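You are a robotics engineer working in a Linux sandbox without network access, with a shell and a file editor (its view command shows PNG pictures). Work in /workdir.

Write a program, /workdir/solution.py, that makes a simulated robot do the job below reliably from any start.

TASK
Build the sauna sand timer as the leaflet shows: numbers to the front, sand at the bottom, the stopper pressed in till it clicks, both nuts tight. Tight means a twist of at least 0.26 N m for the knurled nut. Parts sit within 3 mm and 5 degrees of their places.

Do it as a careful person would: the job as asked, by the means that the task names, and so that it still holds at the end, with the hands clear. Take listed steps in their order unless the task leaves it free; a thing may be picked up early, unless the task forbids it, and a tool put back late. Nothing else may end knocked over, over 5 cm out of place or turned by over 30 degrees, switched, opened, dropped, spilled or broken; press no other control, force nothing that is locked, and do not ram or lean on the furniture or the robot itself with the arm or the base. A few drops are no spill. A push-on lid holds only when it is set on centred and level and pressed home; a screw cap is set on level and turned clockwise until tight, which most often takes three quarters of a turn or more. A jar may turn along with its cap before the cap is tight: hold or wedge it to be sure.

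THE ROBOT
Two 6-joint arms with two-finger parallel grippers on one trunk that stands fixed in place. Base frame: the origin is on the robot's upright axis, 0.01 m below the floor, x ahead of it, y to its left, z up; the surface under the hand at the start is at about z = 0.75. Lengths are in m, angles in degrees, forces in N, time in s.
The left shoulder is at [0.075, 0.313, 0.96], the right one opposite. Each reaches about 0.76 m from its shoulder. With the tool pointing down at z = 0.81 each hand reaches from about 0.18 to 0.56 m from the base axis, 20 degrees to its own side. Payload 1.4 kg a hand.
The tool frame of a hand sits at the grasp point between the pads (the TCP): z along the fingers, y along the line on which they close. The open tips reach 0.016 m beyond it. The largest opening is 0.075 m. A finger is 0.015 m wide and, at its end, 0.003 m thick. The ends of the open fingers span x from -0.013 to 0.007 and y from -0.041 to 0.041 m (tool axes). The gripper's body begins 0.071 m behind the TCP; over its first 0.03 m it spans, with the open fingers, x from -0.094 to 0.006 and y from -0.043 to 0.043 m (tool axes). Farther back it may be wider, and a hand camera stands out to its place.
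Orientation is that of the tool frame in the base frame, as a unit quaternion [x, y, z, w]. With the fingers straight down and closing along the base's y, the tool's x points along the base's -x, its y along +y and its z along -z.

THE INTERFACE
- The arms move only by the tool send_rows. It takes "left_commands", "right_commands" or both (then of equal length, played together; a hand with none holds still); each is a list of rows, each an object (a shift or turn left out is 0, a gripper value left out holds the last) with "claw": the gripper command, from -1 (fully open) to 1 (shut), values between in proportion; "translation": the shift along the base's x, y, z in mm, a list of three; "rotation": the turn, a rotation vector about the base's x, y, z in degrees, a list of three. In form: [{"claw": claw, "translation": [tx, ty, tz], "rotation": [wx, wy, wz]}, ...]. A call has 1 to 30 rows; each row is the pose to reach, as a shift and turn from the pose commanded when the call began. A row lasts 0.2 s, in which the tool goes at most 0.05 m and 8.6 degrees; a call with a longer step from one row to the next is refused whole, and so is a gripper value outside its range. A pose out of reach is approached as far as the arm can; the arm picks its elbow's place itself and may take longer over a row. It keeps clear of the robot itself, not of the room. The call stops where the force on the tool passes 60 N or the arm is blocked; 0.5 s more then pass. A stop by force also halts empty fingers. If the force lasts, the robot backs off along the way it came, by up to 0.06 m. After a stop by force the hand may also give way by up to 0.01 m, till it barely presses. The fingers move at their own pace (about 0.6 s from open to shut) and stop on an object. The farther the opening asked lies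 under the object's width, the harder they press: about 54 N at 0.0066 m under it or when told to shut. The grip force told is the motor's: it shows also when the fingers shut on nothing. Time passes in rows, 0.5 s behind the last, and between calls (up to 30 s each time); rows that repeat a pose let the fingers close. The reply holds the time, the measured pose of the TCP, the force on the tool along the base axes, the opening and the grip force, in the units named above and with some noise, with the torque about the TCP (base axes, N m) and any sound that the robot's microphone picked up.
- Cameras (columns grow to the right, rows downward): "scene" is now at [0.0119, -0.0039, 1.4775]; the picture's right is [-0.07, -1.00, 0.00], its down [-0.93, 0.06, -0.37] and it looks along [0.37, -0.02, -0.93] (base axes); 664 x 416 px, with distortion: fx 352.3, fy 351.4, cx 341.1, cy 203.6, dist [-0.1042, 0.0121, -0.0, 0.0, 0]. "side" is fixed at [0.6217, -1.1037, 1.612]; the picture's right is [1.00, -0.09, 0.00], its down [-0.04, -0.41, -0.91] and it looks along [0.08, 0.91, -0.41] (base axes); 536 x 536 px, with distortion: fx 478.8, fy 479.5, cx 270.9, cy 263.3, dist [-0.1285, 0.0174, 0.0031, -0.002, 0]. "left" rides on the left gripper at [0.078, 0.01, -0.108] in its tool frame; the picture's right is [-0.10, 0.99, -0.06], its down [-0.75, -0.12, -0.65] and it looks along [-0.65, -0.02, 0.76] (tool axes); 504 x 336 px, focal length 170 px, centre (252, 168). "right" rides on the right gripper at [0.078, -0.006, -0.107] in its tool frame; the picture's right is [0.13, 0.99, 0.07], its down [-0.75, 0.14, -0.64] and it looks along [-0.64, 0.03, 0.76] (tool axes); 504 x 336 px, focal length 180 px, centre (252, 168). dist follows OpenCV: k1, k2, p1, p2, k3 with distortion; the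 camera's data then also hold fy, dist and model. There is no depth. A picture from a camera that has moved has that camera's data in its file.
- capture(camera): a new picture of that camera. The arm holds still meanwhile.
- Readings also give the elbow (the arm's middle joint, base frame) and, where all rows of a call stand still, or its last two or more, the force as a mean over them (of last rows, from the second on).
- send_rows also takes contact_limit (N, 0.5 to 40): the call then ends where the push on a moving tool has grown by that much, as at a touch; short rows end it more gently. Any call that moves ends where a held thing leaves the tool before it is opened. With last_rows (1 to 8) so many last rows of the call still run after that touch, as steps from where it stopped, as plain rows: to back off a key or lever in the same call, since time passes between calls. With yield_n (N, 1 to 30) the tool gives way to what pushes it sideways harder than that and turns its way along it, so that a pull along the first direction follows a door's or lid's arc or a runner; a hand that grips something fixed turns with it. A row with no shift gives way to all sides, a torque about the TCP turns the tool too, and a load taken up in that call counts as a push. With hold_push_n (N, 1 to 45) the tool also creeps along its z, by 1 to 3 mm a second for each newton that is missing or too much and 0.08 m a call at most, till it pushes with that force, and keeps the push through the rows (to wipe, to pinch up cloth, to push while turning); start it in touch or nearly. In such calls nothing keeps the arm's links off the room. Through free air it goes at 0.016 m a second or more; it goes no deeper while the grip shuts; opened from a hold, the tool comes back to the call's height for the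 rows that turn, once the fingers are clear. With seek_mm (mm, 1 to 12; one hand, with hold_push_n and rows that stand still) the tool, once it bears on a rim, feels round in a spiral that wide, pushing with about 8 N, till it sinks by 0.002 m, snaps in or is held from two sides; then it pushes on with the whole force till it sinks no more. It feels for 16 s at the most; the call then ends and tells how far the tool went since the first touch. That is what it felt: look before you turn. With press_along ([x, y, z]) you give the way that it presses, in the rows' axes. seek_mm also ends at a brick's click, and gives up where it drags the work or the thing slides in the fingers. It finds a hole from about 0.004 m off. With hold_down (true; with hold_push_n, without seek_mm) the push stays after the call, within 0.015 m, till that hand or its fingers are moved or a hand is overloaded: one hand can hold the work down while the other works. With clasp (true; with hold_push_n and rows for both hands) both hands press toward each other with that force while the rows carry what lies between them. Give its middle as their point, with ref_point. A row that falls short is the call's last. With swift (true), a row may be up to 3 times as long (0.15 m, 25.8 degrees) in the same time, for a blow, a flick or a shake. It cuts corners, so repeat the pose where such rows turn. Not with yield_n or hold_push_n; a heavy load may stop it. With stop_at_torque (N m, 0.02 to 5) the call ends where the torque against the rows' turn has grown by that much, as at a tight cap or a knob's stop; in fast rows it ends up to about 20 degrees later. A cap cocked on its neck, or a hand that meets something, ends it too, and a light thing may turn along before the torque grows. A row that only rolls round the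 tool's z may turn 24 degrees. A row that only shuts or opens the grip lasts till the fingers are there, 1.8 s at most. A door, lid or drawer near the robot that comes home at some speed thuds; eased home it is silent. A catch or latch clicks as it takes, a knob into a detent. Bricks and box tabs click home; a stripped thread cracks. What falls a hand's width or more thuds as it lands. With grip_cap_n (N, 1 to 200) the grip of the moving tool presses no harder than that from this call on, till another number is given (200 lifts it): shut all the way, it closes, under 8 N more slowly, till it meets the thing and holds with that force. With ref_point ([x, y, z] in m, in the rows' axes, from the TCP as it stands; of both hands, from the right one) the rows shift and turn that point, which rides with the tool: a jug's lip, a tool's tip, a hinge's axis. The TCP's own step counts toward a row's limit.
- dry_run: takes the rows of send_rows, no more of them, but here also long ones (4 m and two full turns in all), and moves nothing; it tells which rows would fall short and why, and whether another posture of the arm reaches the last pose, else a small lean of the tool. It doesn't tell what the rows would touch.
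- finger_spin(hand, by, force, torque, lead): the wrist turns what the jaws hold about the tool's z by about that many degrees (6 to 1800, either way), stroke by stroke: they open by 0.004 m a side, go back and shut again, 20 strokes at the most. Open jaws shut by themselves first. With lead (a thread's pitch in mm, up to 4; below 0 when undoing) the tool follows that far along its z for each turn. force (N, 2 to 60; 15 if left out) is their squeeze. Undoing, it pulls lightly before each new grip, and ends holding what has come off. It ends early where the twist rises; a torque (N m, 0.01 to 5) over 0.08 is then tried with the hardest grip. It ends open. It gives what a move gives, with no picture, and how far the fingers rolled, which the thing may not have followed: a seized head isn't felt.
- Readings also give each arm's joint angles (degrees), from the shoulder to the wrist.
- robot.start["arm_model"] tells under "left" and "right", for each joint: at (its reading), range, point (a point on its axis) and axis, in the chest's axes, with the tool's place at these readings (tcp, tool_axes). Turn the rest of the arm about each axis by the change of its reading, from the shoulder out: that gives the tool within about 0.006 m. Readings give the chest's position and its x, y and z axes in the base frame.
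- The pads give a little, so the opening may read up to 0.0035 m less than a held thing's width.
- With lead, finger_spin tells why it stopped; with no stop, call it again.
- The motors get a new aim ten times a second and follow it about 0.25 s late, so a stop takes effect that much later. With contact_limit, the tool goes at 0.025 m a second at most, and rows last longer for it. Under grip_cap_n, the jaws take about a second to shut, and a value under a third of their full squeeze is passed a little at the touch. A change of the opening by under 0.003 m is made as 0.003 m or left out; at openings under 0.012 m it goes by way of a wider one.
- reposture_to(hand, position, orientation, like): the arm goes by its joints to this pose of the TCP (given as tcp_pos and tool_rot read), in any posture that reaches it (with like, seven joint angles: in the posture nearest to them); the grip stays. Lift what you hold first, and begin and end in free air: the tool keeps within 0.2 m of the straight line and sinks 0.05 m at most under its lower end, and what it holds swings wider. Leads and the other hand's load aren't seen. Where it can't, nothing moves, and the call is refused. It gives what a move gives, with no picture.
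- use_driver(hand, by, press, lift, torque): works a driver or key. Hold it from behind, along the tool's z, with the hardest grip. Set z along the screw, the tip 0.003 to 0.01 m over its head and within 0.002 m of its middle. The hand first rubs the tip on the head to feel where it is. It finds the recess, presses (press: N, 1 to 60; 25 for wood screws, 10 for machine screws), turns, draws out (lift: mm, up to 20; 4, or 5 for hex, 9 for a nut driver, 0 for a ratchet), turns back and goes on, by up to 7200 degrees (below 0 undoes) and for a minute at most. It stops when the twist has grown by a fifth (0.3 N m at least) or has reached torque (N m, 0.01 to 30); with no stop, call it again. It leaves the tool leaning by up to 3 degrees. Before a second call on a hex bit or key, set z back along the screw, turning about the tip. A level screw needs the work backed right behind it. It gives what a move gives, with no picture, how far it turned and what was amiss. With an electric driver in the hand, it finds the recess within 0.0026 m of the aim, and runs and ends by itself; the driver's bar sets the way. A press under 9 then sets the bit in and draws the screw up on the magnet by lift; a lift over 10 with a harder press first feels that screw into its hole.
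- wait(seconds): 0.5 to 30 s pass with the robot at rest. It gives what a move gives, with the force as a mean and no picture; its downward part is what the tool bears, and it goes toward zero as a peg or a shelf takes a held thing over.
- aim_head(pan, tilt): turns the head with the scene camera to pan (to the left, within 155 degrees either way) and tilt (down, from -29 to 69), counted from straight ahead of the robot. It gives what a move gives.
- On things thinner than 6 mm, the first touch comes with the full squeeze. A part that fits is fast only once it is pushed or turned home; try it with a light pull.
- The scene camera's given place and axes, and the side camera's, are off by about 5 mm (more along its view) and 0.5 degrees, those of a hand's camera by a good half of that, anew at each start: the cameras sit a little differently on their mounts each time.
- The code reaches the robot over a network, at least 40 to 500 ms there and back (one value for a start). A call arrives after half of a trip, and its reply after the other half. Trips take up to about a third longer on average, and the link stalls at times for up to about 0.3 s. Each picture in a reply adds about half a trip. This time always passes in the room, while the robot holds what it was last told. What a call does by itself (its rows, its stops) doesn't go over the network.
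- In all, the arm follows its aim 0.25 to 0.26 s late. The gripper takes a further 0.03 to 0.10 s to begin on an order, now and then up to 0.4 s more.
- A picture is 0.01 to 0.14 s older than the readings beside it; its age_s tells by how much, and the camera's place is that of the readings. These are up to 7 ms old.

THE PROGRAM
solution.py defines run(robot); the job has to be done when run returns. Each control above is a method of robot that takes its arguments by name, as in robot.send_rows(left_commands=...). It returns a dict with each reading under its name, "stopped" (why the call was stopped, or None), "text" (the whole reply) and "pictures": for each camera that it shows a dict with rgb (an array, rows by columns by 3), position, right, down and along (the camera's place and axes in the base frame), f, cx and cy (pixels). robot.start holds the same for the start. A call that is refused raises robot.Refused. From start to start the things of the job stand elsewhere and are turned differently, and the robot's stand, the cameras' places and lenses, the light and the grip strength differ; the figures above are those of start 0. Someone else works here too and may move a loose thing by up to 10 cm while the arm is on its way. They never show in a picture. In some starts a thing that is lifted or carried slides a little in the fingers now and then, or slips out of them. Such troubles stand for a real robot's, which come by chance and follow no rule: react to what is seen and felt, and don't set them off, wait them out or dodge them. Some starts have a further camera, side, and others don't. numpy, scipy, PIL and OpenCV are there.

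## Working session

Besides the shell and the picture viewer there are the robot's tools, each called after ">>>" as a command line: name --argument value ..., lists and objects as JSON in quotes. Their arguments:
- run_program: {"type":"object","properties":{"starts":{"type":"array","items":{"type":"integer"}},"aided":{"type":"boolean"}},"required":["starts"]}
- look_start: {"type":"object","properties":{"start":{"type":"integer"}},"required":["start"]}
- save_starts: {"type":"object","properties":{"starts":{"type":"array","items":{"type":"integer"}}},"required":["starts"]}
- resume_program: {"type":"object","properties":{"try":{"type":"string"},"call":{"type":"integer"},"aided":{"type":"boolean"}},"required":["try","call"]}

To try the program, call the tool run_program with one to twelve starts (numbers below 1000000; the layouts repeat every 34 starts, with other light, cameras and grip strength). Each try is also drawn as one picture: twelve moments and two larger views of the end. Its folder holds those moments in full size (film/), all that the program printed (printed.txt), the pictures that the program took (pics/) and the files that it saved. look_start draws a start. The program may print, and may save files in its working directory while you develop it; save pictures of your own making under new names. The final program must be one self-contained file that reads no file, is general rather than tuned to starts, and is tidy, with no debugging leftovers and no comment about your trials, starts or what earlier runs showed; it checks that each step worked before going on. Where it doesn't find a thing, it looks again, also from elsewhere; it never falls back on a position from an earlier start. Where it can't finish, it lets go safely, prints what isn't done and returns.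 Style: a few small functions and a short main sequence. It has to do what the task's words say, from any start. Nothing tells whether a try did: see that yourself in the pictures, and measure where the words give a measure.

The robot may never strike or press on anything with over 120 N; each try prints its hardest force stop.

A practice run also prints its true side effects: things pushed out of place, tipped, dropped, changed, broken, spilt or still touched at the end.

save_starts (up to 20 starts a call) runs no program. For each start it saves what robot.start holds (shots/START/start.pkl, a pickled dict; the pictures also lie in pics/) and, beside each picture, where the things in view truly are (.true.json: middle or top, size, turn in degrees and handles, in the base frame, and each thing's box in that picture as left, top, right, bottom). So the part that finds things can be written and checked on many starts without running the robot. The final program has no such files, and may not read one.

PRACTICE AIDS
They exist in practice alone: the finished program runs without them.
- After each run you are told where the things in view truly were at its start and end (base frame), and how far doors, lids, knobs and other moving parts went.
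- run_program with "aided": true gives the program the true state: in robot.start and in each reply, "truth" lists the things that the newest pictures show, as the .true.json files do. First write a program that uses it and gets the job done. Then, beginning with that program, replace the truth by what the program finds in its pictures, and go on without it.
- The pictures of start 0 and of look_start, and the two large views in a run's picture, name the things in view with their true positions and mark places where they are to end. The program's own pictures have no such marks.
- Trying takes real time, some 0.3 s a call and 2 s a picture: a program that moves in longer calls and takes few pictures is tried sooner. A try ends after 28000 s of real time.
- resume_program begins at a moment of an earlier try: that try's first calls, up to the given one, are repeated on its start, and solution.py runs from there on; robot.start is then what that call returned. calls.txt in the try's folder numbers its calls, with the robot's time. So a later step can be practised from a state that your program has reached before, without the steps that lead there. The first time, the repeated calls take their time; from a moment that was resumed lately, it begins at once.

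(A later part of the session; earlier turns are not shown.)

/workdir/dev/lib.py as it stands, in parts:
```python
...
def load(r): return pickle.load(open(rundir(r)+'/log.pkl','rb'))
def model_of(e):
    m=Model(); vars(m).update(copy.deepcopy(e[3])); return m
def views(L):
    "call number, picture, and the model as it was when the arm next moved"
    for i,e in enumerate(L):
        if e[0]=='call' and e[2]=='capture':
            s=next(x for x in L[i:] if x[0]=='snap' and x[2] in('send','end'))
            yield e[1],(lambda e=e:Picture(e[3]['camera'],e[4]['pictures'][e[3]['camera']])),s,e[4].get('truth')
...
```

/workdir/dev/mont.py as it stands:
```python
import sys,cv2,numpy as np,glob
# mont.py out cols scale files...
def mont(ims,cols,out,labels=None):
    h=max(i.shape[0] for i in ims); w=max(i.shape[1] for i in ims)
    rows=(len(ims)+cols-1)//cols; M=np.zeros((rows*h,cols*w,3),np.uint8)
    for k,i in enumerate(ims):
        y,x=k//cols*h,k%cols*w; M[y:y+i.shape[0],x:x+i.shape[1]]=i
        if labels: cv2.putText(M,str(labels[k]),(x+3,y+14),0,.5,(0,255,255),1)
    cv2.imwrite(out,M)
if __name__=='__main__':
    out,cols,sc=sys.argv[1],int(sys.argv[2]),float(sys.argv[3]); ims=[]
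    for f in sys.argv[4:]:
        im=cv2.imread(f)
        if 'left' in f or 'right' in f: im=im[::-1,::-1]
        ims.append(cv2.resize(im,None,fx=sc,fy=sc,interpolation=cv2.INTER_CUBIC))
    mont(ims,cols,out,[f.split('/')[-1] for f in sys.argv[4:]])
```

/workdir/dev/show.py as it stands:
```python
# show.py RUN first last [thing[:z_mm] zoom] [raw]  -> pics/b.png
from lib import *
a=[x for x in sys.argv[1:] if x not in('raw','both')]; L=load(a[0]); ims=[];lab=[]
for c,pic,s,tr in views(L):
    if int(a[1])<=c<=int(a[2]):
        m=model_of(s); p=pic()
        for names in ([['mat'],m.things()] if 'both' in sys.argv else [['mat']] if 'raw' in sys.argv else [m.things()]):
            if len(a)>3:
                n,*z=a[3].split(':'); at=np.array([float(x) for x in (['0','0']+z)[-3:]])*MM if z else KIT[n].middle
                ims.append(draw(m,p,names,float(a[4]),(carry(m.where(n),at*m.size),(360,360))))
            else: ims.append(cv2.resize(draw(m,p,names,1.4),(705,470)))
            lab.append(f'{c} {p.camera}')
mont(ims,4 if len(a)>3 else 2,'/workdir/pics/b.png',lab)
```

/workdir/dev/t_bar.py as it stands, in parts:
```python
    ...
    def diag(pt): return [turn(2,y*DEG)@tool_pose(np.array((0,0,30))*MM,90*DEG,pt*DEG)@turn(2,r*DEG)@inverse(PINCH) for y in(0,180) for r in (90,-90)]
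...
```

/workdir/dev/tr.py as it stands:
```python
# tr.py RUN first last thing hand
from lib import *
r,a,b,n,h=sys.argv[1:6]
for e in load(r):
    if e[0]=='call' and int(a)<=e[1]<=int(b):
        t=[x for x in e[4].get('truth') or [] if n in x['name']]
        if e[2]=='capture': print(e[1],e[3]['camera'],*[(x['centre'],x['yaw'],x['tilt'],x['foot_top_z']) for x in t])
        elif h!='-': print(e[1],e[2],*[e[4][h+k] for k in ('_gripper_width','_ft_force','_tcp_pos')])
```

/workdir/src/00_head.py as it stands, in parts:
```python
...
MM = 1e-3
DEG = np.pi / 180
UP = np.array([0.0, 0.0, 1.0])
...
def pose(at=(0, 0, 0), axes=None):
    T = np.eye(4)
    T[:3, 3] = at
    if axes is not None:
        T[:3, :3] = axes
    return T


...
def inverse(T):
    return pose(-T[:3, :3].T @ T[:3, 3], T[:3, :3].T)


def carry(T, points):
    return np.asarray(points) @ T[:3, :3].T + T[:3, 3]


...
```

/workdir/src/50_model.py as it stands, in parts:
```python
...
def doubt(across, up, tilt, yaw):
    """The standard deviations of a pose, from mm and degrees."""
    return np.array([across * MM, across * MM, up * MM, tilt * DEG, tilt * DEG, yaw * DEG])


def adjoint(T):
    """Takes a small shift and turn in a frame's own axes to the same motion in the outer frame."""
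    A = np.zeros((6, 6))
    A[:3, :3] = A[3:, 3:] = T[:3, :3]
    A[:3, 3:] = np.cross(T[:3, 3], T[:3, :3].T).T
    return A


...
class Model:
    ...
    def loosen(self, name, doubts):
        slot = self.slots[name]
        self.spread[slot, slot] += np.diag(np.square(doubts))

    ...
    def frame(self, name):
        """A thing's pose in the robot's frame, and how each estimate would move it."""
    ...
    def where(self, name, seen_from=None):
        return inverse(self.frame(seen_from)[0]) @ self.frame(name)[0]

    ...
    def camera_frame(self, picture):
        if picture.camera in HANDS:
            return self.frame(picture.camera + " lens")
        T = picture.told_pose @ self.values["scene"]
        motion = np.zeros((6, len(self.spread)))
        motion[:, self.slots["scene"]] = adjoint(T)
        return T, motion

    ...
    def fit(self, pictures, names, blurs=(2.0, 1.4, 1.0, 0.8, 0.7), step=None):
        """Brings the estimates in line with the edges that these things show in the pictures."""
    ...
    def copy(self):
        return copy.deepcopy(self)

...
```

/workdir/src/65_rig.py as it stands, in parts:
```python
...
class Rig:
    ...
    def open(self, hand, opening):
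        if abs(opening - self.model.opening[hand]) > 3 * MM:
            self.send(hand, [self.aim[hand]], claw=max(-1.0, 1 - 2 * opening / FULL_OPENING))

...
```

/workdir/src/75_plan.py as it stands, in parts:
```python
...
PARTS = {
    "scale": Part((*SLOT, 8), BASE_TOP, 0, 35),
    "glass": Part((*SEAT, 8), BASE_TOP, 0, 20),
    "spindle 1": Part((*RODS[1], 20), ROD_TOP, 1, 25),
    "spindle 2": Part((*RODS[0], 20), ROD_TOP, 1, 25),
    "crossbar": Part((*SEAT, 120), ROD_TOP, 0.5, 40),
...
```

```bash
cd /workdir; grep -n -E "^\[[0-9]+\] (>|!|STUCK|SOUGHT|placed|grip|view|spin)" runs/038_start28/log.txt | grep -v confirm | cut -d: -f2- | head -120
```

```text
[0] > survey
[4] > locate glass
[4] > locate scale
[4] > locate crossbar
[4] > locate washer 1
[4] > locate washer 2
[4] > locate spindle 1
[4] > locate spindle 2
[4] > locate stopper
[4] > locate nut 1
[4] > locate nut 2
[16] > mount scale
[20] > read_scale
[23] > take scale
[23] grip scale left 0.62 0.62 47.71 42.0
[42] spin 0.95
[42] > insert scale
[44] view 3.68
[69] STUCK (1.2 1.9 3.4) (-0.6 0.4 3.2)
[70] SOUGHT (3.4 -1.4 -5.7)
[79] placed True (0.4 20.0 7.8) (-0.2 -2.6) base (0.0 31.8 -0.0)
[79] > mount glass
[84] > take glass
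[84] grip glass left 0.93 0.93 24.83 50.0
[101] spin 0.99
[101] > insert glass
[103] view 3.68
[172] STUCK (1.1 1.9 2.0) (-0.4 1.3 2.8)
[173] SOUGHT (2.9 -4.0 -7.4)
[181] placed True (0.8 -2.0 7.9) (-0.3 -0.7) base (-0.0 32.3 -0.0)
[181] > mount spindle 1
[186] > take spindle 1
[186] grip spindle 1 right 0.98 0.98 20.05 50.0
[206] spin 0.99
[206] > insert spindle 1
[207] view 3.66
[232] STUCK (-1.5 1.2 5.8) (0.1 0.6 3.3)
[257] STUCK (-2.0 2.8 5.4) (-0.3 -0.1 4.0)
[282] STUCK (-1.5 0.7 5.5) (0.4 0.8 3.8)
[324] STUCK (-2.1 3.3 5.4) (-0.1 -0.5 3.4)
[352] STUCK (-1.1 1.0 5.0) (0.8 -0.5 4.4)
[386] STUCK (-1.2 2.7 5.4) (-0.5 1.2 2.9)
[387] ! insert spindle 1 the spindle 1 doesn't go in
[390] spin 0.99
[390] > insert spindle 1
[393] view 3.65
[418] STUCK (-0.3 0.4 4.8) (-0.7 -0.7 4.2)
[442] STUCK (-0.3 1.4 5.3) (-0.3 0.9 3.1)
[473] STUCK (-0.5 0.0 4.9) (-0.7 -0.6 4.5)
[506] STUCK (-1.8 2.7 5.5) (-0.1 -0.2 4.3)
[529] STUCK (0.2 0.1 4.8) (-1.4 0.4 3.3)
[558] STUCK (-0.6 0.9 4.9) (-1.0 -0.1 3.8)
[559] ! insert spindle 1 the spindle 1 doesn't go in
[562] spin 0.99
[562] > insert spindle 1
[565] view 3.65
[600] STUCK (-1.1 1.5 5.7) (0.0 -0.2 4.1)
[625] STUCK (-0.6 0.5 5.0) (-0.2 -0.4 4.6)
[648] STUCK (-1.1 1.2 5.6) (0.5 0.5 2.2)
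[700] STUCK (-1.5 3.2 5.1) (-0.3 -0.5 4.2)
[729] STUCK (-2.4 2.3 5.6) (0.3 -0.4 1.1)
[753] STUCK (-1.9 3.0 5.4) (-0.1 -0.5 3.6)
[754] ! insert spindle 1 the spindle 1 doesn't go in
[757] spin 0.99
[757] > insert spindle 1
[760] view 3.65
[788] STUCK (-1.5 1.4 4.3) (-1.3 -1.3 4.2)
[838] placed True (55.9 -2.5 20.4) (-0.2 0.0) base (0.1 32.3 -0.0)
[838] > mount spindle 2
[844] > take spindle 2
[844] grip spindle 2 left 1.0 1.0 20.01 50.0
[860] spin 1.0
[860] > insert spindle 2
[861] view 3.68
[917] placed True (-55.3 -2.8 20.4) (0.0 0.0) base (-0.1 32.3 -0.0)
[917] > mount crossbar
[922] > take crossbar
[922] grip crossbar right 0.81 0.81 41.92 54.0
[938] spin 0.95
[938] > insert crossbar
[941] view 1.47
[978] placed True (-0.5 -2.3 120.6) (-0.1 -0.2) base (-0.0 32.2 -0.0)
[978] > mount stopper
[983] > take stopper
[983] grip stopper right 1.0 1.0 32.38 66.0
[1002] spin 0.54
[1002] > insert stopper
[1004] view 3.03
[1032] STUCK (0.2 -0.6 1.4) (2.1 1.1 3.4)
[1040] placed False (-0.3 -2.8 126.5) (-0.5 0.5) base (0.0 32.2 -0.0)
[1040] > press_stopper
[1083] ! press_stopper stopped in row 4 (right hand): the arm was blocked (hand on something outside); the commanded pose is now the measured one
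```

```bash
cd /workdir/dev; export OMP_NUM_THREADS=1 OPENBLAS_NUM_THREADS=1; cat u.py; cat > t3.py <<'E'
from lib import *
np.set_printoptions(precision=2,suppress=True,linewidth=200)
L=load('038_start28')
# slim copy
for c,pic,s,tr in views(L):
    if 206<=c<=460 or 790<c<930:
        m=model_of(s)
        t={x['name']:x for x in tr or []}
        if c<212: print(t.keys(), t.get('base'))
        n='spindle 1' if c<838 else 'spindle 2'
        sp=[x for k,x in t.items() if 'spindle' in k and x['centre'][2]>0.88]
        bs=[x for k,x in t.items() if 'base' in k]
        if sp and bs:
            E=m.where(n,'base'); mid=carry(E,np.array([0,0,.05*m.size]))
            print(c,np.array(sp[0]['centre'])*1000,sp[0]['tilt'],bs[0]['centre'],bs[0]['yaw'],'model mid',mid*1000,'foot',E[:3,3]*1000,'k',m.size)
E
python t3.py | head -90
```

```text
import json,pickle,glob,os,numpy as np,cv2,sys
sys.path.insert(0,'/workdir/dev')
from mont import mont
np.set_printoptions(precision=4,suppress=True,linewidth=170)
def truth(i):
    T={}
    for f in glob.glob(f'/workdir/shots/{i}/pics/*.true.json'):
        for t in json.load(open(f))['things']: T[(t['name'],tuple(t['centre']))]=t
    return [T[k] for k in sorted(T)]
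def start(i): return pickle.load(open(f'/workdir/shots/{i}/start.pkl','rb'))
def proj(c,P):
    R=np.array([c['right'],c['down'],c['along']]); q=(np.asarray(P)-c['position'])@R.T
    x,y=q[...,0]/q[...,2],q[...,1]/q[...,2]
    if c.get('dist') is not None:
        k1,k2,p1,p2,k3=c['dist']; r=x*x+y*y; g=1+k1*r+k2*r*r+k3*r**3
        x,y=x*g+2*p1*x*y+p2*(r+2*x*x),y*g+p1*(r+2*y*y)+2*p2*x*y
    return np.stack([c['f']*x+c['cx'],c.get('fy',c['f'])*y+c['cy']],-1)
def crop(f,x,y,w,h,s):
    im=cv2.imread(f) if isinstance(f,str) else f
    if isinstance(f,str) and ('left' in f or 'right' in f): im=im[::-1,::-1]
    M=np.array([[s,0,-s*x],[0,s,-s*y]],float)
    return cv2.warpAffine(np.ascontiguousarray(im),M,(int(w*s),int(h*s)),flags=cv2.INTER_CUBIC)
NM={'minute scale':'scale','sand glass':'glass','timer crossbar':'crossbar','rubber stopper':'stopper','timer base':'base','sand timer kit board':'board','spindle':'spindle #','timer washer':'washer #','knurled nut':'nut #','timer leaflet':'leaflet'}
def _P(p,a):
    T=np.eye(4); T[:3,3]=p; c,s=np.cos(a),np.sin(a); T[:2,:2]=[[c,-s],[s,c]]; return T
def layout(i,things=None):
    "true poses (foot frames) and k; board/base inferred where the truth lacks them"
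    TT={};cnt={}
    for t in things or truth(i):
        n=NM.get(t['name'],'other'); cnt[n]=cnt.get(n,0)+1; TT[n.replace('#',str(cnt[n]))]=_P([*t['centre'][:2],t['foot_top_z'][0]],np.radians(t['yaw']))
        if n=='crossbar': k=t['size'][0]/.15
    if 'base' not in TT:
        g=TT['glass'][:2,3]; w=(TT['washer 1']+TT['washer 2'])[:2,3]/2; a=np.arctan2(*(w-g)[::-1])-np.arctan2(-90.5,465)
        B=_P([*g,TT['nut 1'][2,3]],a)@_P([.19*k,-.0905*k,0],0); TT['board']=B; TT['base']=B@_P([0,.0333*k,0],0)
    else: TT['board']=TT['base']@_P([0,-.0333*k,0],0)
    return TT,k
dict_keys(['minute scale', 'sand glass', 'spindle', 'timer crossbar', 'timer washer', 'rubber stopper', 'knurled nut', 'sand timer kit board', 'timer base', 'timer leaflet', 'sauna pail kit board']) None
dict_keys(['minute scale', 'sand glass', 'spindle', 'timer crossbar', 'timer washer', 'rubber stopper', 'knurled nut', 'timer base', 'sand timer kit board', 'timer leaflet']) None
211 [448. -69. 964.] 3 [0.455, -0.015, 0.826] -93.0 model mid [ 53.49  -3.45 208.81] foot [ 54.03  -3.42 161.14] k 0.9534059169167266
212 [448. -69. 964.] 3 [0.455, -0.015, 0.826] -93.0 model mid [ 53.49  -3.45 208.81] foot [ 54.03  -3.42 161.14] k 0.9534059169167266
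217 [449. -70. 952.] 4 [0.455, -0.015, 0.826] -93.0 model mid [ 54.54  -2.81 196.79] foot [ 54.71  -2.85 149.12] k 0.95339665858331
218 [449. -70. 952.] 4 [0.455, -0.015, 0.826] -93.0 model mid [ 54.54  -2.81 196.79] foot [ 54.71  -2.85 149.12] k 0.95339665858331
222 [449. -69. 948.] 4 [0.455, -0.015, 0.826] -93.0 model mid [ 53.95  -2.45 192.84] foot [ 53.69  -2.13 145.17] k 0.9534102600249127
223 [449. -69. 948.] 4 [0.455, -0.015, 0.826] -93.0 model mid [ 53.95  -2.45 192.84] foot [ 53.69  -2.13 145.17] k 0.9534102600249127
228 [449. -69. 946.] 4 [0.455, -0.015, 0.826] -93.0 model mid [ 53.71  -3.06 190.78] foot [ 53.16  -2.37 143.12] k 0.9534216563647389
229 [449. -69. 946.] 4 [0.455, -0.015, 0.826] -93.0 model mid [ 53.71  -3.06 190.78] foot [ 53.16  -2.37 143.12] k 0.9534216563647389
235 [449. -72. 972.] 3 [0.455, -0.015, 0.826] -93.0 model mid [ 56.07  -2.93 216.73] foot [ 55.86  -2.48 169.06] k 0.9534215206434433
236 [449. -72. 972.] 3 [0.455, -0.015, 0.826] -93.0 model mid [ 56.07  -2.93 216.73] foot [ 55.86  -2.48 169.06] k 0.9534215206434433
243 [449. -70. 953.] 3 [0.455, -0.015, 0.826] -93.0 model mid [ 54.46  -2.54 197.39] foot [ 54.14  -2.32 149.72] k 0.9533850856108351
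244 [449. -70. 953.] 3 [0.455, -0.015, 0.826] -93.0 model mid [ 54.46  -2.54 197.39] foot [ 54.14  -2.32 149.72] k 0.9533850856108351
248 [449. -69. 947.] 3 [0.455, -0.015, 0.826] -93.0 model mid [ 54.05  -3.07 191.46] foot [ 53.69  -3.21 143.79] k 0.9533957372811463
249 [449. -69. 947.] 3 [0.455, -0.015, 0.826] -93.0 model mid [ 54.05  -3.07 191.46] foot [ 53.69  -3.21 143.79] k 0.9533957372811463
252 [449. -69. 946.] 2 [0.455, -0.015, 0.826] -93.0 model mid [ 54.08  -3.15 190.88] foot [ 53.67  -3.3  143.21] k 0.9534030853096184
253 [449. -69. 946.] 2 [0.455, -0.015, 0.826] -93.0 model mid [ 54.08  -3.15 190.88] foot [ 53.67  -3.3  143.21] k 0.9534030853096184
260 [450. -71. 970.] 2 [0.455, -0.015, 0.826] -93.0 model mid [ 55.2   -1.3  214.27] foot [ 55.67  -1.98 166.61] k 0.9533624905241528
261 [450. -71. 970.] 2 [0.455, -0.015, 0.826] -93.0 model mid [ 55.2   -1.3  214.27] foot [ 55.67  -1.98 166.61] k 0.9533624905241528
267 [450. -69. 953.] 3 [0.455, -0.015, 0.826] -93.0 model mid [ 53.94  -2.46 197.54] foot [ 53.93  -2.18 149.87] k 0.9533393660600429
268 [450. -69. 953.] 3 [0.455, -0.015, 0.826] -93.0 model mid [ 53.94  -2.46 197.54] foot [ 53.93  -2.18 149.87] k 0.9533393660600429
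274 [449. -68. 948.] 3 [0.455, -0.015, 0.826] -93.0 model mid [ 53.13  -3.26 192.65] foot [ 53.02  -2.85 144.98] k 0.9533288999350187
275 [449. -68. 948.] 3 [0.455, -0.015, 0.826] -93.0 model mid [ 53.13  -3.26 192.65] foot [ 53.02  -2.85 144.98] k 0.9533288999350187
278 [449. -68. 946.] 3 [0.455, -0.015, 0.826] -93.0 model mid [ 53.14  -3.31 190.75] foot [ 52.91  -2.81 143.08] k 0.9533285689858967
279 [449. -68. 946.] 3 [0.455, -0.015, 0.826] -93.0 model mid [ 53.14  -3.31 190.75] foot [ 52.91  -2.81 143.08] k 0.9533285689858967
285 [449. -69. 974.] 2 [0.455, -0.015, 0.826] -93.0 model mid [ 53.21  -3.18 218.29] foot [ 53.48  -3.2  170.62] k 0.9533510024437152
286 [449. -69. 974.] 2 [0.455, -0.015, 0.826] -93.0 model mid [ 53.21  -3.18 218.29] foot [ 53.48  -3.2  170.62] k 0.9533510024437152
292 [450. -69. 953.] 3 [0.455, -0.015, 0.826] -93.0 model mid [ 54.19  -2.47 197.52] foot [ 54.1   -2.14 149.85] k 0.9533075970240047
293 [450. -69. 953.] 3 [0.455, -0.015, 0.826] -93.0 model mid [ 54.19  -2.47 197.52] foot [ 54.1   -2.14 149.85] k 0.9533075970240047
315 [449. -68. 948.] 2 [0.455, -0.015, 0.826] -93.0 model mid [ 52.45  -2.97 192.92] foot [ 52.33  -3.43 145.26] k 0.9533522854900524
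316 [449. -68. 948.] 2 [0.455, -0.015, 0.826] -93.0 model mid [ 52.45  -2.97 192.92] foot [ 52.33  -3.43 145.26] k 0.9533522854900524
320 [449. -69. 945.] 2 [0.455, -0.015, 0.826] -93.0 model mid [ 53.74  -3.11 189.64] foot [ 53.7   -3.38 141.97] k 0.9533531093953296
321 [449. -69. 945.] 2 [0.455, -0.015, 0.826] -93.0 model mid [ 53.74  -3.11 189.64] foot [ 53.7   -3.38 141.97] k 0.9533531093953296
327 [450. -70. 964.] 2 [0.455, -0.015, 0.826] -93.0 model mid [ 54.37  -2.09 209.02] foot [ 54.93  -2.95 161.37] k 0.9533468956173848
328 [450. -70. 964.] 2 [0.455, -0.015, 0.826] -93.0 model mid [ 54.37  -2.09 209.02] foot [ 54.93  -2.95 161.37] k 0.9533468956173848
335 [449. -68. 953.] 3 [0.455, -0.015, 0.826] -93.0 model mid [ 53.41  -3.04 197.01] foot [ 53.09  -2.83 149.35] k 0.9533054124246847
336 [449. -68. 953.] 3 [0.455, -0.015, 0.826] -93.0 model mid [ 53.41  -3.04 197.01] foot [ 53.09  -2.83 149.35] k 0.9533054124246847
341 [448. -69. 948.] 3 [0.455, -0.015, 0.826] -93.0 model mid [ 53.69  -3.64 192.2 ] foot [ 53.44  -3.59 144.53] k 0.9533234004139801
342 [448. -69. 948.] 3 [0.455, -0.015, 0.826] -93.0 model mid [ 53.69  -3.64 192.2 ] foot [ 53.44  -3.59 144.53] k 0.9533234004139801
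348 [449. -68. 946.] 3 [0.455, -0.015, 0.826] -93.0 model mid [ 53.48  -3.27 189.98] foot [ 52.93  -2.79 142.32] k 0.9533196855509923
349 [449. -68. 946.] 3 [0.455, -0.015, 0.826] -93.0 model mid [ 53.48  -3.27 189.98] foot [ 52.93  -2.79 142.32] k 0.9533196855509923
355 [450. -69. 974.] 2 [0.455, -0.015, 0.826] -93.0 model mid [ 53.81  -2.83 218.93] foot [ 53.65  -2.71 171.26] k 0.9533862615059076
356 [450. -69. 974.] 2 [0.455, -0.015, 0.826] -93.0 model mid [ 53.81  -2.83 218.93] foot [ 53.65  -2.71 171.26] k 0.9533862615059076
362 [450. -69. 954.] 2 [0.455, -0.015, 0.826] -93.0 model mid [ 53.56  -2.29 197.97] foot [ 53.39  -2.06 150.3 ] k 0.9533496280568089
363 [450. -69. 954.] 2 [0.455, -0.015, 0.826] -93.0 model mid [ 53.56  -2.29 197.97] foot [ 53.39  -2.06 150.3 ] k 0.9533496280568089
372 [449. -68. 948.] 2 [0.455, -0.015, 0.826] -93.0 model mid [ 53.42  -3.87 191.96] foot [ 53.25  -3.95 144.3 ] k 0.9533492686591375
373 [449. -68. 948.] 2 [0.455, -0.015, 0.826] -93.0 model mid [ 53.42  -3.87 191.96] foot [ 53.25  -3.95 144.3 ] k 0.9533492686591375
383 [450. -69. 944.] 2 [0.455, -0.015, 0.826] -93.0 model mid [ 53.87  -2.75 188.39] foot [ 53.91  -2.81 140.72] k 0.953346389512648
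384 [450. -69. 944.] 2 [0.455, -0.015, 0.826] -93.0 model mid [ 53.87  -2.75 188.39] foot [ 53.91  -2.81 140.72] k 0.953346389512648
397 [452. -71. 968.] 2 [0.455, -0.015, 0.826] -93.0 model mid [ 55.67   0.4  212.  ] foot [ 56.42   0.2  164.34] k 0.9533280797543535
398 [452. -71. 968.] 2 [0.455, -0.015, 0.826] -93.0 model mid [ 55.67   0.4  212.  ] foot [ 56.42   0.2  164.34] k 0.9533280797543535
403 [449. -69. 952.] 2 [0.455, -0.015, 0.826] -93.0 model mid [ 53.4   -2.83 196.06] foot [ 53.66  -3.64 148.41] k 0.9533297139188398
404 [449. -69. 952.] 2 [0.455, -0.015, 0.826] -93.0 model mid [ 53.4   -2.83 196.06] foot [ 53.66  -3.64 148.41] k 0.9533297139188398
410 [450. -68. 948.] 2 [0.455, -0.015, 0.826] -93.0 model mid [ 53.05  -2.25 192.15] foot [ 53.09  -2.72 144.49] k 0.9533204619348381
411 [450. -68. 948.] 2 [0.455, -0.015, 0.826] -93.0 model mid [ 53.05  -2.25 192.15] foot [ 53.09  -2.72 144.49] k 0.9533204619348381
414 [450. -69. 946.] 2 [0.455, -0.015, 0.826] -93.0 model mid [ 53.32  -2.66 189.78] foot [ 53.32  -3.08 142.12] k 0.953312035656298
415 [450. -69. 946.] 2 [0.455, -0.015, 0.826] -93.0 model mid [ 53.32  -2.66 189.78] foot [ 53.32  -3.08 142.12] k 0.953312035656298
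421 [450. -71. 965.] 1 [0.455, -0.015, 0.826] -93.0 model mid [ 55.07  -1.58 209.19] foot [ 55.86  -2.43 161.54] k 0.9532973406807457
422 [450. -71. 965.] 1 [0.455, -0.015, 0.826] -93.0 model mid [ 55.07  -1.58 209.19] foot [ 55.86  -2.43 161.54] k 0.9532973406807457
428 [449. -70. 952.] 2 [0.455, -0.015, 0.826] -93.0 model mid [ 54.36  -3.38 196.81] foot [ 54.36  -3.62 149.15] k 0.9532914354271753
429 [449. -70. 952.] 2 [0.455, -0.015, 0.826] -93.0 model mid [ 54.36  -3.38 196.81] foot [ 54.36  -3.62 149.15] k 0.9532914354271753
434 [449. -69. 949.] 3 [0.455, -0.015, 0.826] -93.0 model mid [ 53.94  -2.77 192.92] foot [ 53.86  -2.83 145.25] k 0.9532860098745523
435 [449. -69. 949.] 3 [0.455, -0.015, 0.826] -93.0 model mid [ 53.94  -2.77 192.92] foot [ 53.86  -2.83 145.25] k 0.9532860098745523
438 [449. -69. 947.] 3 [0.455, -0.015, 0.826] -93.0 model mid [ 53.84  -2.66 190.9 ] foot [ 53.84  -2.85 143.24] k 0.9532676802760378
439 [449. -69. 947.] 3 [0.455, -0.015, 0.826] -93.0 model mid [ 53.84  -2.66 190.9 ] foot [ 53.84  -2.85 143.24] k 0.9532676802760378
445 [450. -70. 968.] 2 [0.455, -0.015, 0.826] -93.0 model mid [ 54.05  -1.99 212.11] foot [ 54.26  -2.39 164.45] k 0.9532168079599609
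446 [450. -70. 968.] 2 [0.455, -0.015, 0.826] -93.0 model mid [ 54.05  -1.99 212.11] foot [ 54.26  -2.39 164.45] k 0.9532168079599609
453 [449. -70. 953.] 2 [0.455, -0.015, 0.826] -93.0 model mid [ 54.82  -2.81 197.32] foot [ 55.08  -3.19 149.66] k 0.9532149836370888
454 [449. -70. 953.] 2 [0.455, -0.015, 0.826] -93.0 model mid [ 54.82  -2.81 197.32] foot [ 55.08  -3.19 149.66] k 0.9532149836370888
791 [449. -70. 969.] 1 [0.455, -0.015, 0.826] -93.0 model mid [ 55.32  -2.93 212.83] foot [ 56.37  -3.81 165.21] k 0.9527911958693647
792 [449. -70. 969.] 1 [0.455, -0.015, 0.826] -93.0 model mid [ 55.32  -2.93 212.83] foot [ 56.37  -3.81 165.21] k 0.9527911958693647
797 [449. -69. 953.] 1 [0.455, -0.015, 0.826] -93.0 model mid [ 53.84  -3.26 196.78] foot [ 54.21  -3.67 149.14] k 0.9527964871029911
798 [449. -69. 953.] 1 [0.455, -0.015, 0.826] -93.0 model mid [ 53.84  -3.26 196.78] foot [ 54.21  -3.67 149.14] k 0.9527964871029911
803 [449. -68. 948.] 2 [0.455, -0.015, 0.826] -93.0 model mid [ 53.4   -2.66 192.53] foot [ 53.53  -2.79 144.89] k 0.9527958623709382
804 [449. -68. 948.] 2 [0.455, -0.015, 0.826] -93.0 model mid [ 53.4   -2.66 192.53] foot [ 53.53  -2.79 144.89] k 0.9527958623709382
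814 [449. -68. 947.] 2 [0.455, -0.015, 0.826] -93.0 model mid [ 53.05  -3.46 190.97] foot [ 52.92  -3.52 143.33] k 0.9528000127230863
815 [449. -68. 947.] 2 [0.455, -0.015, 0.826] -93.0 model mid [ 53.05  -3.46 190.97] foot [ 52.92  -3.52 143.33] k 0.9528000127230863
818 [449. -69. 947.] 2 [0.455, -0.015, 0.826] -93.0 model mid [ 53.68  -2.95 190.91] foot [ 53.59  -2.94 143.27] k 0.9528117120230188
819 [449. -69. 947.] 2 [0.455, -0.015, 0.826] -93.0 model mid [ 53.68  -2.95 190.91] foot [ 53.59  -2.94 143.27] k 0.9528117120230188
825 [449. -69. 939.] 2 [0.455, -0.015, 0.826] -93.0 model mid [ 53.74  -3.1  183.06] foot [ 53.54  -2.81 135.42] k 0.9528185211768544
826 [449. -69. 939.] 2 [0.455, -0.015, 0.826] -93.0 model mid [ 53.74  -3.1  183.06] foot [ 53.54  -2.81 135.42] k 0.9528185211768544
```

```bash
cd /workdir/dev; export OMP_NUM_THREADS=1 OPENBLAS_NUM_THREADS=1; cat > slim.py <<'E'
# slim.py RUN first last NAME: keeps a part of a log for quick loading
from lib import *
r,a,b,n=sys.argv[1:]; L=load(r); os.makedirs(f'/workdir/runs/{n}',exist_ok=True)
pickle.dump([e for e in L if int(a)<=e[1]<=int(b)],open(f'/workdir/runs/{n}/log.pkl','wb'))
E
python slim.py 038_start28 0 260 a_28; python show.py a_28 222 223 "spindle 1:30" 3 both; python tr.py a_28 186 213 spindle -
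```

```text
186 scene ([0.4, 0.273, 0.804], -122.0, 0, [0.756, 0.851]) ([0.385, 0.189, 0.804], -145.0, 0, [0.756, 0.851])
191 right ([0.4, 0.273, 0.804], -122.0, 0, [0.756, 0.851]) ([0.385, 0.189, 0.804], -145.0, 0, [0.756, 0.851])
198 right ([0.4, 0.273, 0.804], -122.0, 0, [0.756, 0.851]) ([0.385, 0.189, 0.804], -145.0, 0, [0.756, 0.851])
206 right ([0.4, 0.273, 0.804], -122.0, 0, [0.756, 0.851]) ([0.383, 0.185, 0.832], -145.0, 2, [0.784, 0.88])
211 right ([0.4, 0.273, 0.804], -122.0, 0, [0.756, 0.851]) ([0.448, -0.069, 0.964], -174.0, 3, [0.916, 1.012])
212 left ([0.4, 0.273, 0.804], -122.0, 0, [0.756, 0.851]) ([0.448, -0.069, 0.964], -174.0, 3, [0.916, 1.012])Traceback (most recent call last):
  File "/workdir/dev/lib.py", line 23, in views
    s=next(x for x in L[i:] if x[0]=='snap' and x[2] in('send','end'))
StopIteration

The above exception was the direct cause of the following exception:

Traceback (most recent call last):
  File "/workdir/dev/show.py", line 4, in <module>
    for c,pic,s,tr in views(L):
                      ~~~~~^^^
RuntimeError: generator raised StopIteration
```

View /workdir/pics/b.png

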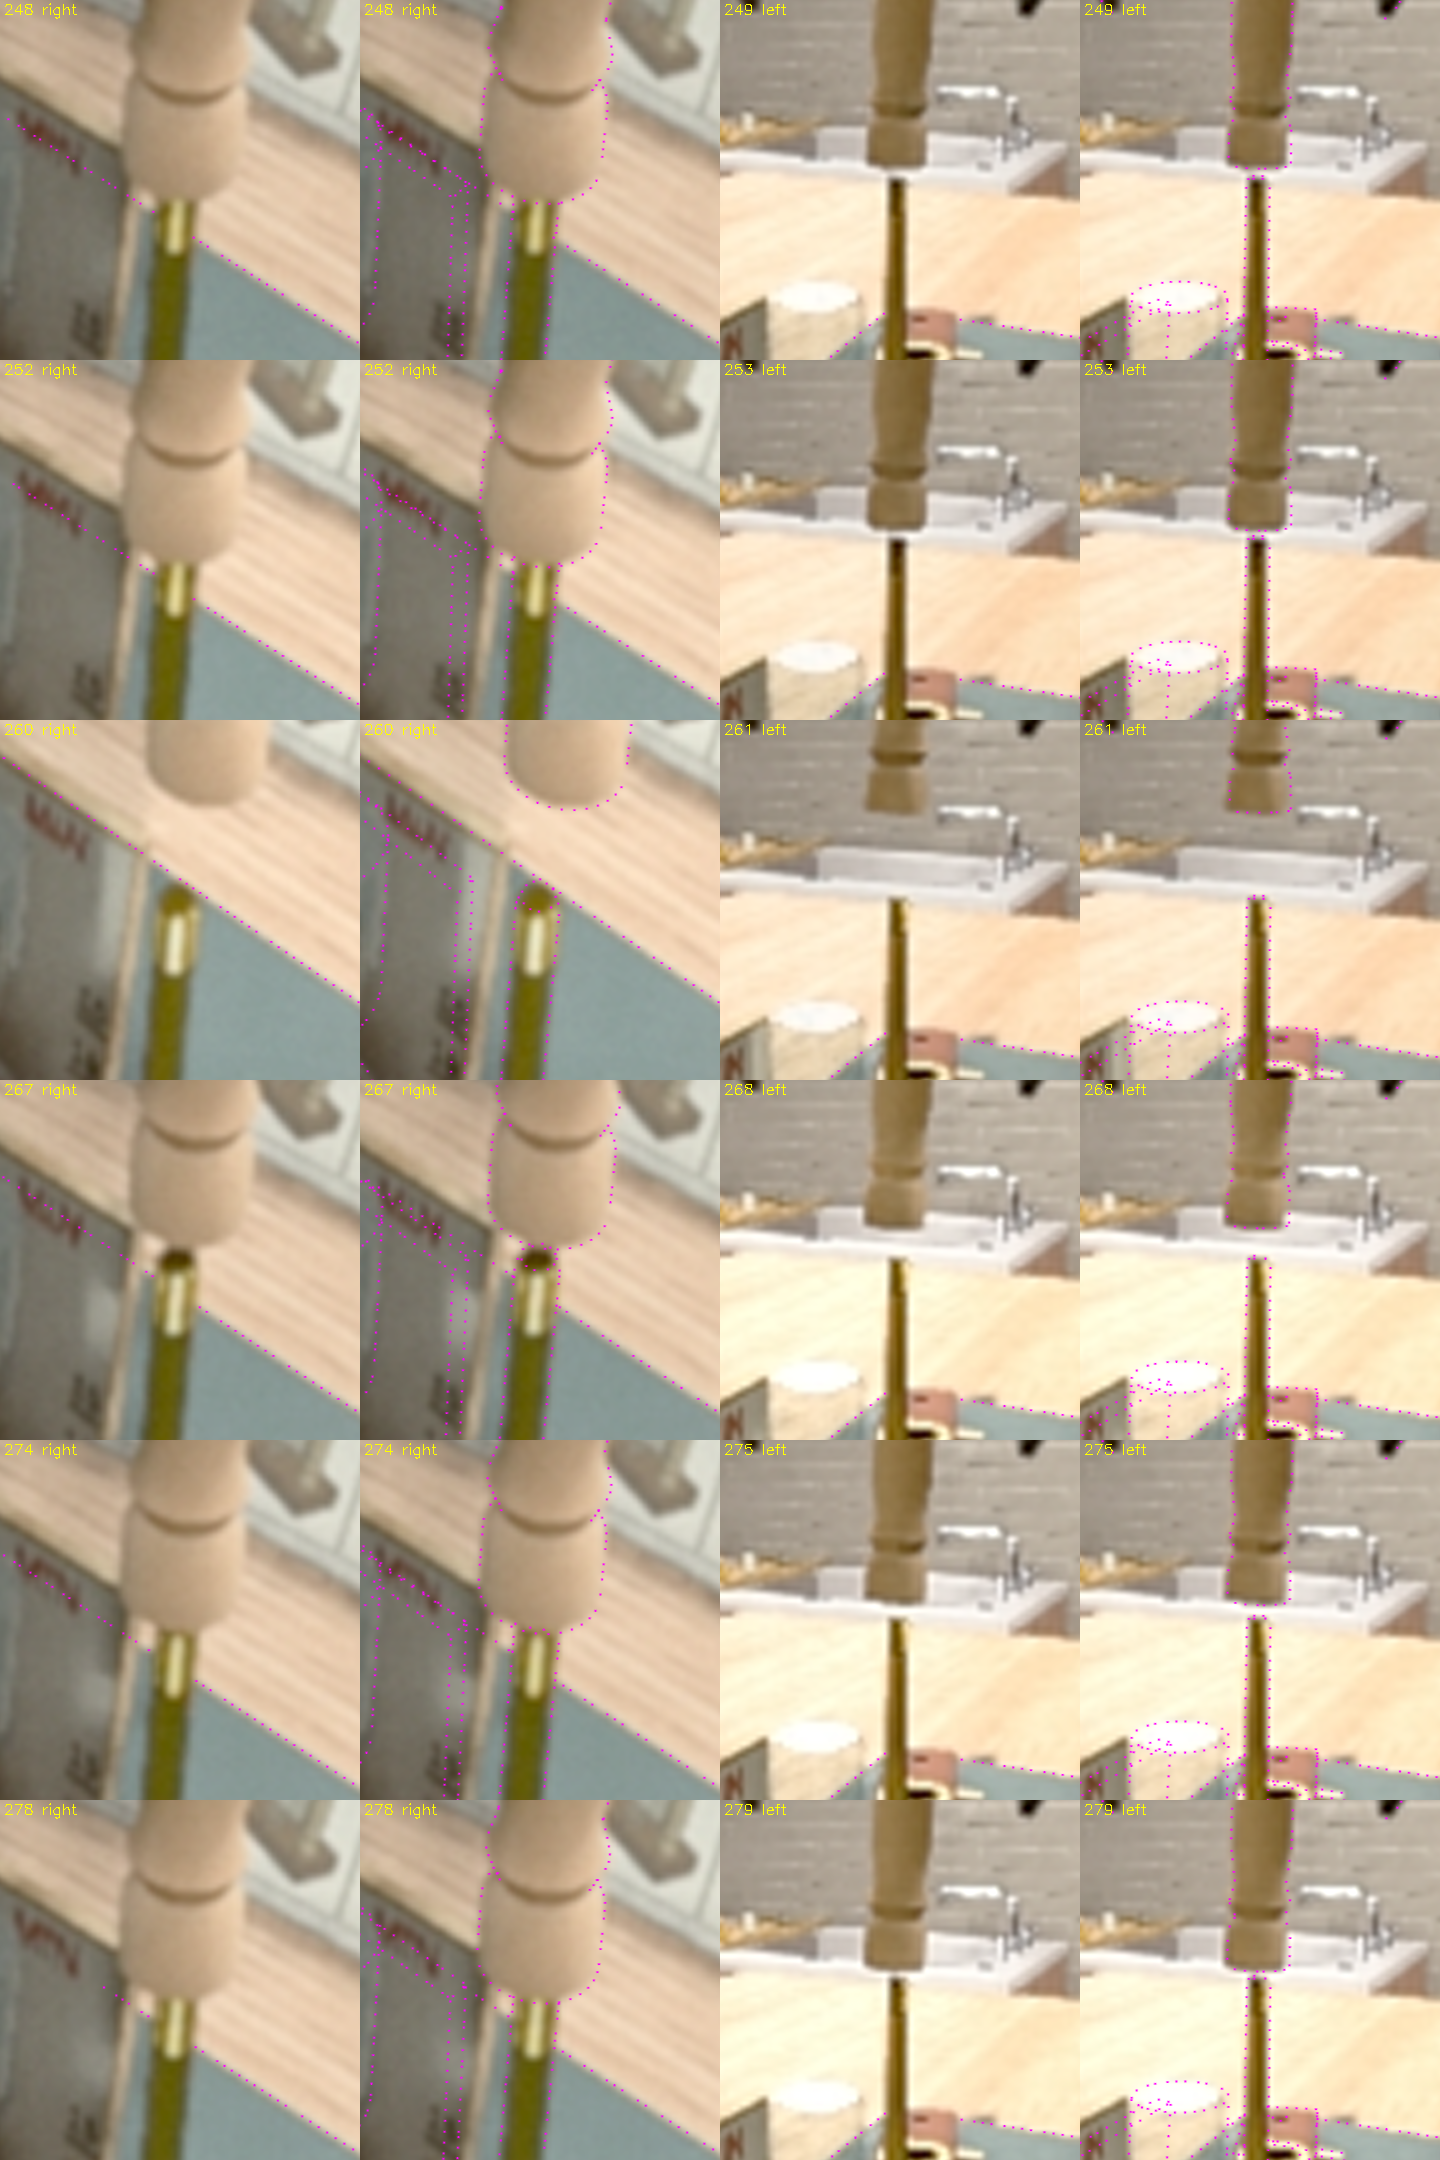

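```bash
cd /workdir/dev; export OMP_NUM_THREADS=1 OPENBLAS_NUM_THREADS=1; sed -i "s/s=next(x for x in L\[i:\] if x\[0\]=='snap' and x\[2\] in('send','end'))/s=next((x for x in L[i:] if x[0]=='snap' and x[2] in('send','end')),None)/" lib.py; python show.py a_28 222 223 both
```

```text
(no output)
```

View /workdir/pics/b.png

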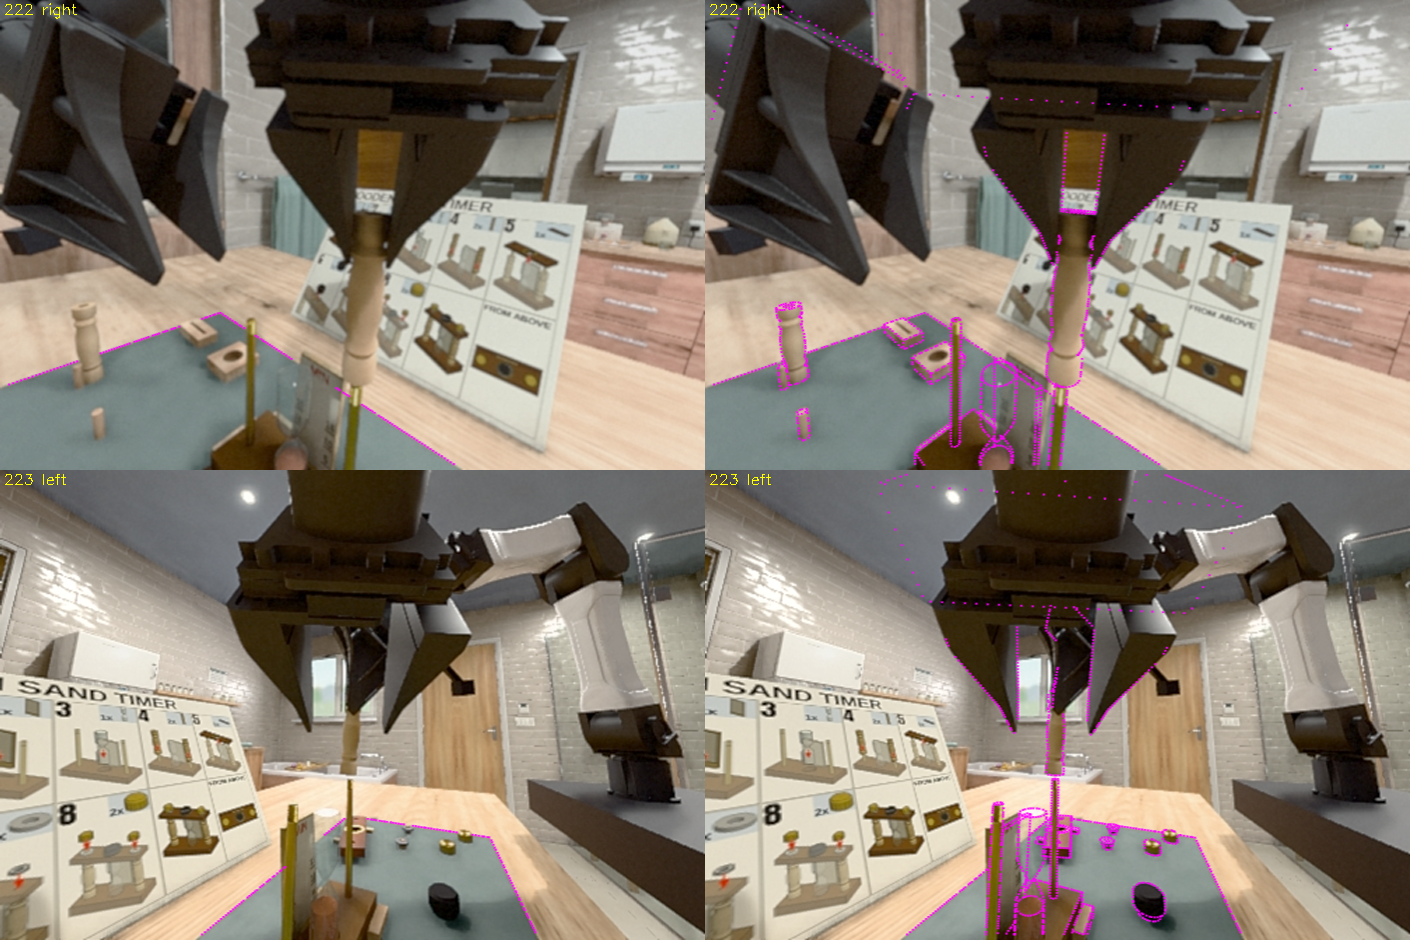

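```bash
cd /workdir/dev; export OMP_NUM_THREADS=1 OPENBLAS_NUM_THREADS=1; cat > t3.py <<'E'
from lib import *
np.set_printoptions(precision=2,suppress=True,linewidth=200)
L=load('a_28'); V={c:(pic,s,tr) for c,pic,s,tr in views(L)}
n='spindle 1'
def rel(m):
    (T,mo),(B,mb)=m.frame(n),m.frame('base'); P=pose(T[:3,3],B[:3,:3])
    J=adjoint(inverse(P))@(mo-mb); C=J@m.spread@J.T; E=inverse(B)@T
    return (E[:3,3]-np.array(PARTS[n].place)*MM*m.size)*1000,E[:2,2]/DEG,np.sqrt(np.diag(C))*[1e3,1e3,1e3,57,57,57]
for c in (211,217,222,228,243,248):
    m=model_of(V[c+1][1]); ps=[V[c][0](),V[c+1][0]()]
    if c==211:
        for p in ps:
            d=(m.where(n)-m.camera_frame(p)[0])[:3,3]; print(p.camera,d*1000,np.arctan2(d[1],d[0])/DEG)
    print(c,*rel(m))
    t=m.copy(); t.loosen(n,doubt(3,3,5,0)); t.fit(ps,[n]); print('   free',*rel(t))
    print('   ',[(x['centre'],x['size'],x['tilt']) for x in V[c][2] if x['name']=='spindle'])
E
python t3.py; python tr.py 038_start28 820 845 spindle -
```

```text
right [ 116.61   64.29 -107.01] 28.86857467592163
left [  90.08 -253.44  -25.08] -70.43439220293385
211 [  0.64  -0.56 142.07] [-0.66 -0.04] [0.26 0.29 0.32 0.26 0.22 0.58]
   free [  0.31  -0.03 141.98] [ 0.53 -1.55] [0.26 0.28 0.3  0.27 0.23 0.58]
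    [([0.4, 0.273, 0.804], [0.02, 0.02, 0.096], 0), ([0.448, -0.069, 0.964], [0.02, 0.02, 0.096], 3)]
217 [  1.32   0.01 130.05] [-0.2   0.04] [0.24 0.28 0.29 0.25 0.19 0.59]
   free [  0.95   0.74 129.87] [ 0.69 -1.77] [0.26 0.29 0.28 0.28 0.23 0.59]
    [([0.4, 0.273, 0.804], [0.02, 0.02, 0.096], 0), ([0.449, -0.07, 0.952], [0.02, 0.02, 0.096], 4)]
222 [  0.3    0.73 126.1 ] [ 0.31 -0.38] [0.24 0.27 0.28 0.23 0.18 0.61]
   free [ -0.12   1.73 125.78] [ 1.02 -2.31] [0.25 0.28 0.28 0.28 0.23 0.61]
    [([0.4, 0.273, 0.804], [0.02, 0.02, 0.096], 0), ([0.449, -0.069, 0.948], [0.02, 0.02, 0.096], 4)]
228 [ -0.24   0.49 124.05] [ 0.66 -0.82] [0.23 0.27 0.28 0.23 0.17 0.62]
   free [ -0.55   1.31 123.74] [ 1.21 -2.49] [0.26 0.28 0.28 0.27 0.23 0.62]
    [([0.4, 0.273, 0.804], [0.02, 0.02, 0.096], 0), ([0.449, -0.069, 0.946], [0.02, 0.02, 0.096], 4)]
243 [  0.75   0.54 130.65] [ 0.38 -0.25] [0.24 0.28 0.29 0.23 0.18 0.72]
   free [  0.58   0.81 130.49] [ 0.71 -0.88] [0.26 0.29 0.28 0.28 0.24 0.72]
    [([0.4, 0.273, 0.804], [0.02, 0.02, 0.096], 0), ([0.449, -0.07, 0.953], [0.02, 0.02, 0.096], 3)]
248 [  0.3   -0.35 124.73] [0.42 0.17] [0.24 0.27 0.28 0.22 0.17 0.73]
   free [  0.06  -0.09 124.8 ] [ 1.14 -0.24] [0.25 0.28 0.27 0.27 0.23 0.73]
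    [([0.4, 0.273, 0.804], [0.02, 0.02, 0.096], 0), ([0.449, -0.069, 0.947], [0.02, 0.02, 0.096], 3)]
825 right ([0.4, 0.273, 0.804], -122.0, 0, [0.756, 0.851]) ([0.449, -0.069, 0.939], -174.0, 2, [0.891, 0.987])
826 left ([0.4, 0.273, 0.804], -122.0, 0, [0.756, 0.851]) ([0.449, -0.069, 0.939], -174.0, 2, [0.891, 0.987])
837 right ([0.4, 0.273, 0.804], -122.0, 0, [0.756, 0.851]) ([0.451, -0.068, 0.823], -174.0, 0, [0.775, 0.87])
838 left ([0.4, 0.273, 0.804], -122.0, 0, [0.756, 0.851]) ([0.451, -0.068, 0.823], -174.0, 0, [0.775, 0.87])
844 scene ([0.4, 0.273, 0.804], -122.0, 0, [0.756, 0.851]) ([0.451, -0.068, 0.823], -174.0, 0, [0.775, 0.87])
```

```bash
cd /workdir/dev; export OMP_NUM_THREADS=1 OPENBLAS_NUM_THREADS=1; cat >> t3.py <<'E'
print('---')
for c in (191,198,206,212):
    m=model_of(V[c][1]); T=m.where(n); print(c,carry(T,UP*.05*m.size)*1000,T[:2,2]/DEG, m.where(n,'right')[:3,3]*1000, m.where(n,'right')[:3,2], m.where('board')[:2,2]/DEG,m.values['right zeros']/DEG)
for c in (211,217,222,228,243,248):
    m=model_of(V[c+1][1]); ps=[V[c][0](),V[c+1][0]()]
    for p in ps:
        t=m.copy(); t.loosen(n,doubt(3,3,5,0)); t.fit([p],[n]); t.loosen(n,doubt(3,3,5,0)); t.fit([p],[n]); print(c,p.camera,*rel(t))
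E
python t3.py | sed -n '/---/,$p'; python show.py a_28 222 223 "spindle 1:50" 2.6 both;  python -c "
import cv2; im=cv2.imread('/workdir/pics/b.png'); cv2.imwrite('/workdir/pics/b.png',cv2.resize(cv2.hconcat([im[:,i*360+110:i*360+250] for i in range(4)]),None,fx=2.4,fy=2.4,interpolation=cv2.INTER_CUBIC))"
```

```text
---
191 [387.64 193.67 802.23] [-0.06  0.05] [ 89.55  13.63 111.88] [-0.65 -0.02 -0.76] [ 0. -0.] [-0.19  0.63  0.45 -0.5  -2.55  1.71]
198 [387.54 193.71 802.34] [-0.05  0.06] [54.57  1.71 74.91] [-0.64 -0.   -0.77] [ 0. -0.] [-0.19  0.7   0.47 -0.47 -2.59  1.7 ]
206 [386.37 191.22 831.21] [2.67 5.26] [49.71 -0.45 65.56] [-0.69  0.01 -0.72] [ 0. -0.] [-0.19  0.75  0.48 -0.45 -2.65  1.75]
212 [454.18 -62.9  963.3 ] [-0.02  0.66] [49.51 -0.4  65.52] [-0.69  0.01 -0.73] [ 0. -0.] [-0.19  0.76  0.47 -0.45 -2.65  1.77]
211 right [  0.52  -0.39 141.57] [-2.74  3.45] [0.31 0.38 0.35 0.66 0.44 0.58]
211 left [ -2.92  -0.06 137.51] [-7.04 -5.91] [2.9  1.24 0.64 1.81 4.34 0.62]
217 right [  1.14   0.39 129.6 ] [-2.37  3.79] [0.3  0.4  0.32 0.65 0.44 0.59]
217 left [  1.99   1.89 129.37] [-0.7  -3.33] [3.33 1.41 0.58 1.53 3.67 0.62]
222 right [  0.07   1.1  125.65] [-1.91  3.54] [0.3  0.4  0.31 0.68 0.42 0.6 ]
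222 left [  1.61   2.85 124.95] [ 2.8  -2.16] [3.4  1.44 0.57 1.38 3.2  0.63]
228 right [ -0.38   0.65 123.52] [-1.7   3.24] [0.32 0.44 0.31 0.7  0.43 0.62]
228 left [  1.81   2.6  122.95] [ 2.96 -2.19] [3.41 1.45 0.63 1.5  3.59 0.66]
243 right [  0.93   0.45 130.11] [-2.36  3.82] [0.31 0.42 0.33 0.71 0.47 0.72]
243 left [  1.72   2.04 129.74] [-0.64 -2.39] [3.33 1.44 0.55 1.49 3.54 0.73]
248 right [  0.22   0.07 123.98] [-2.81  4.86] [0.33 0.44 0.32 0.66 0.46 0.72]
248 left [  2.4    1.26 124.  ] [ 1.64 -0.93] [3.37 1.42 0.59 1.44 3.43 0.73]
```

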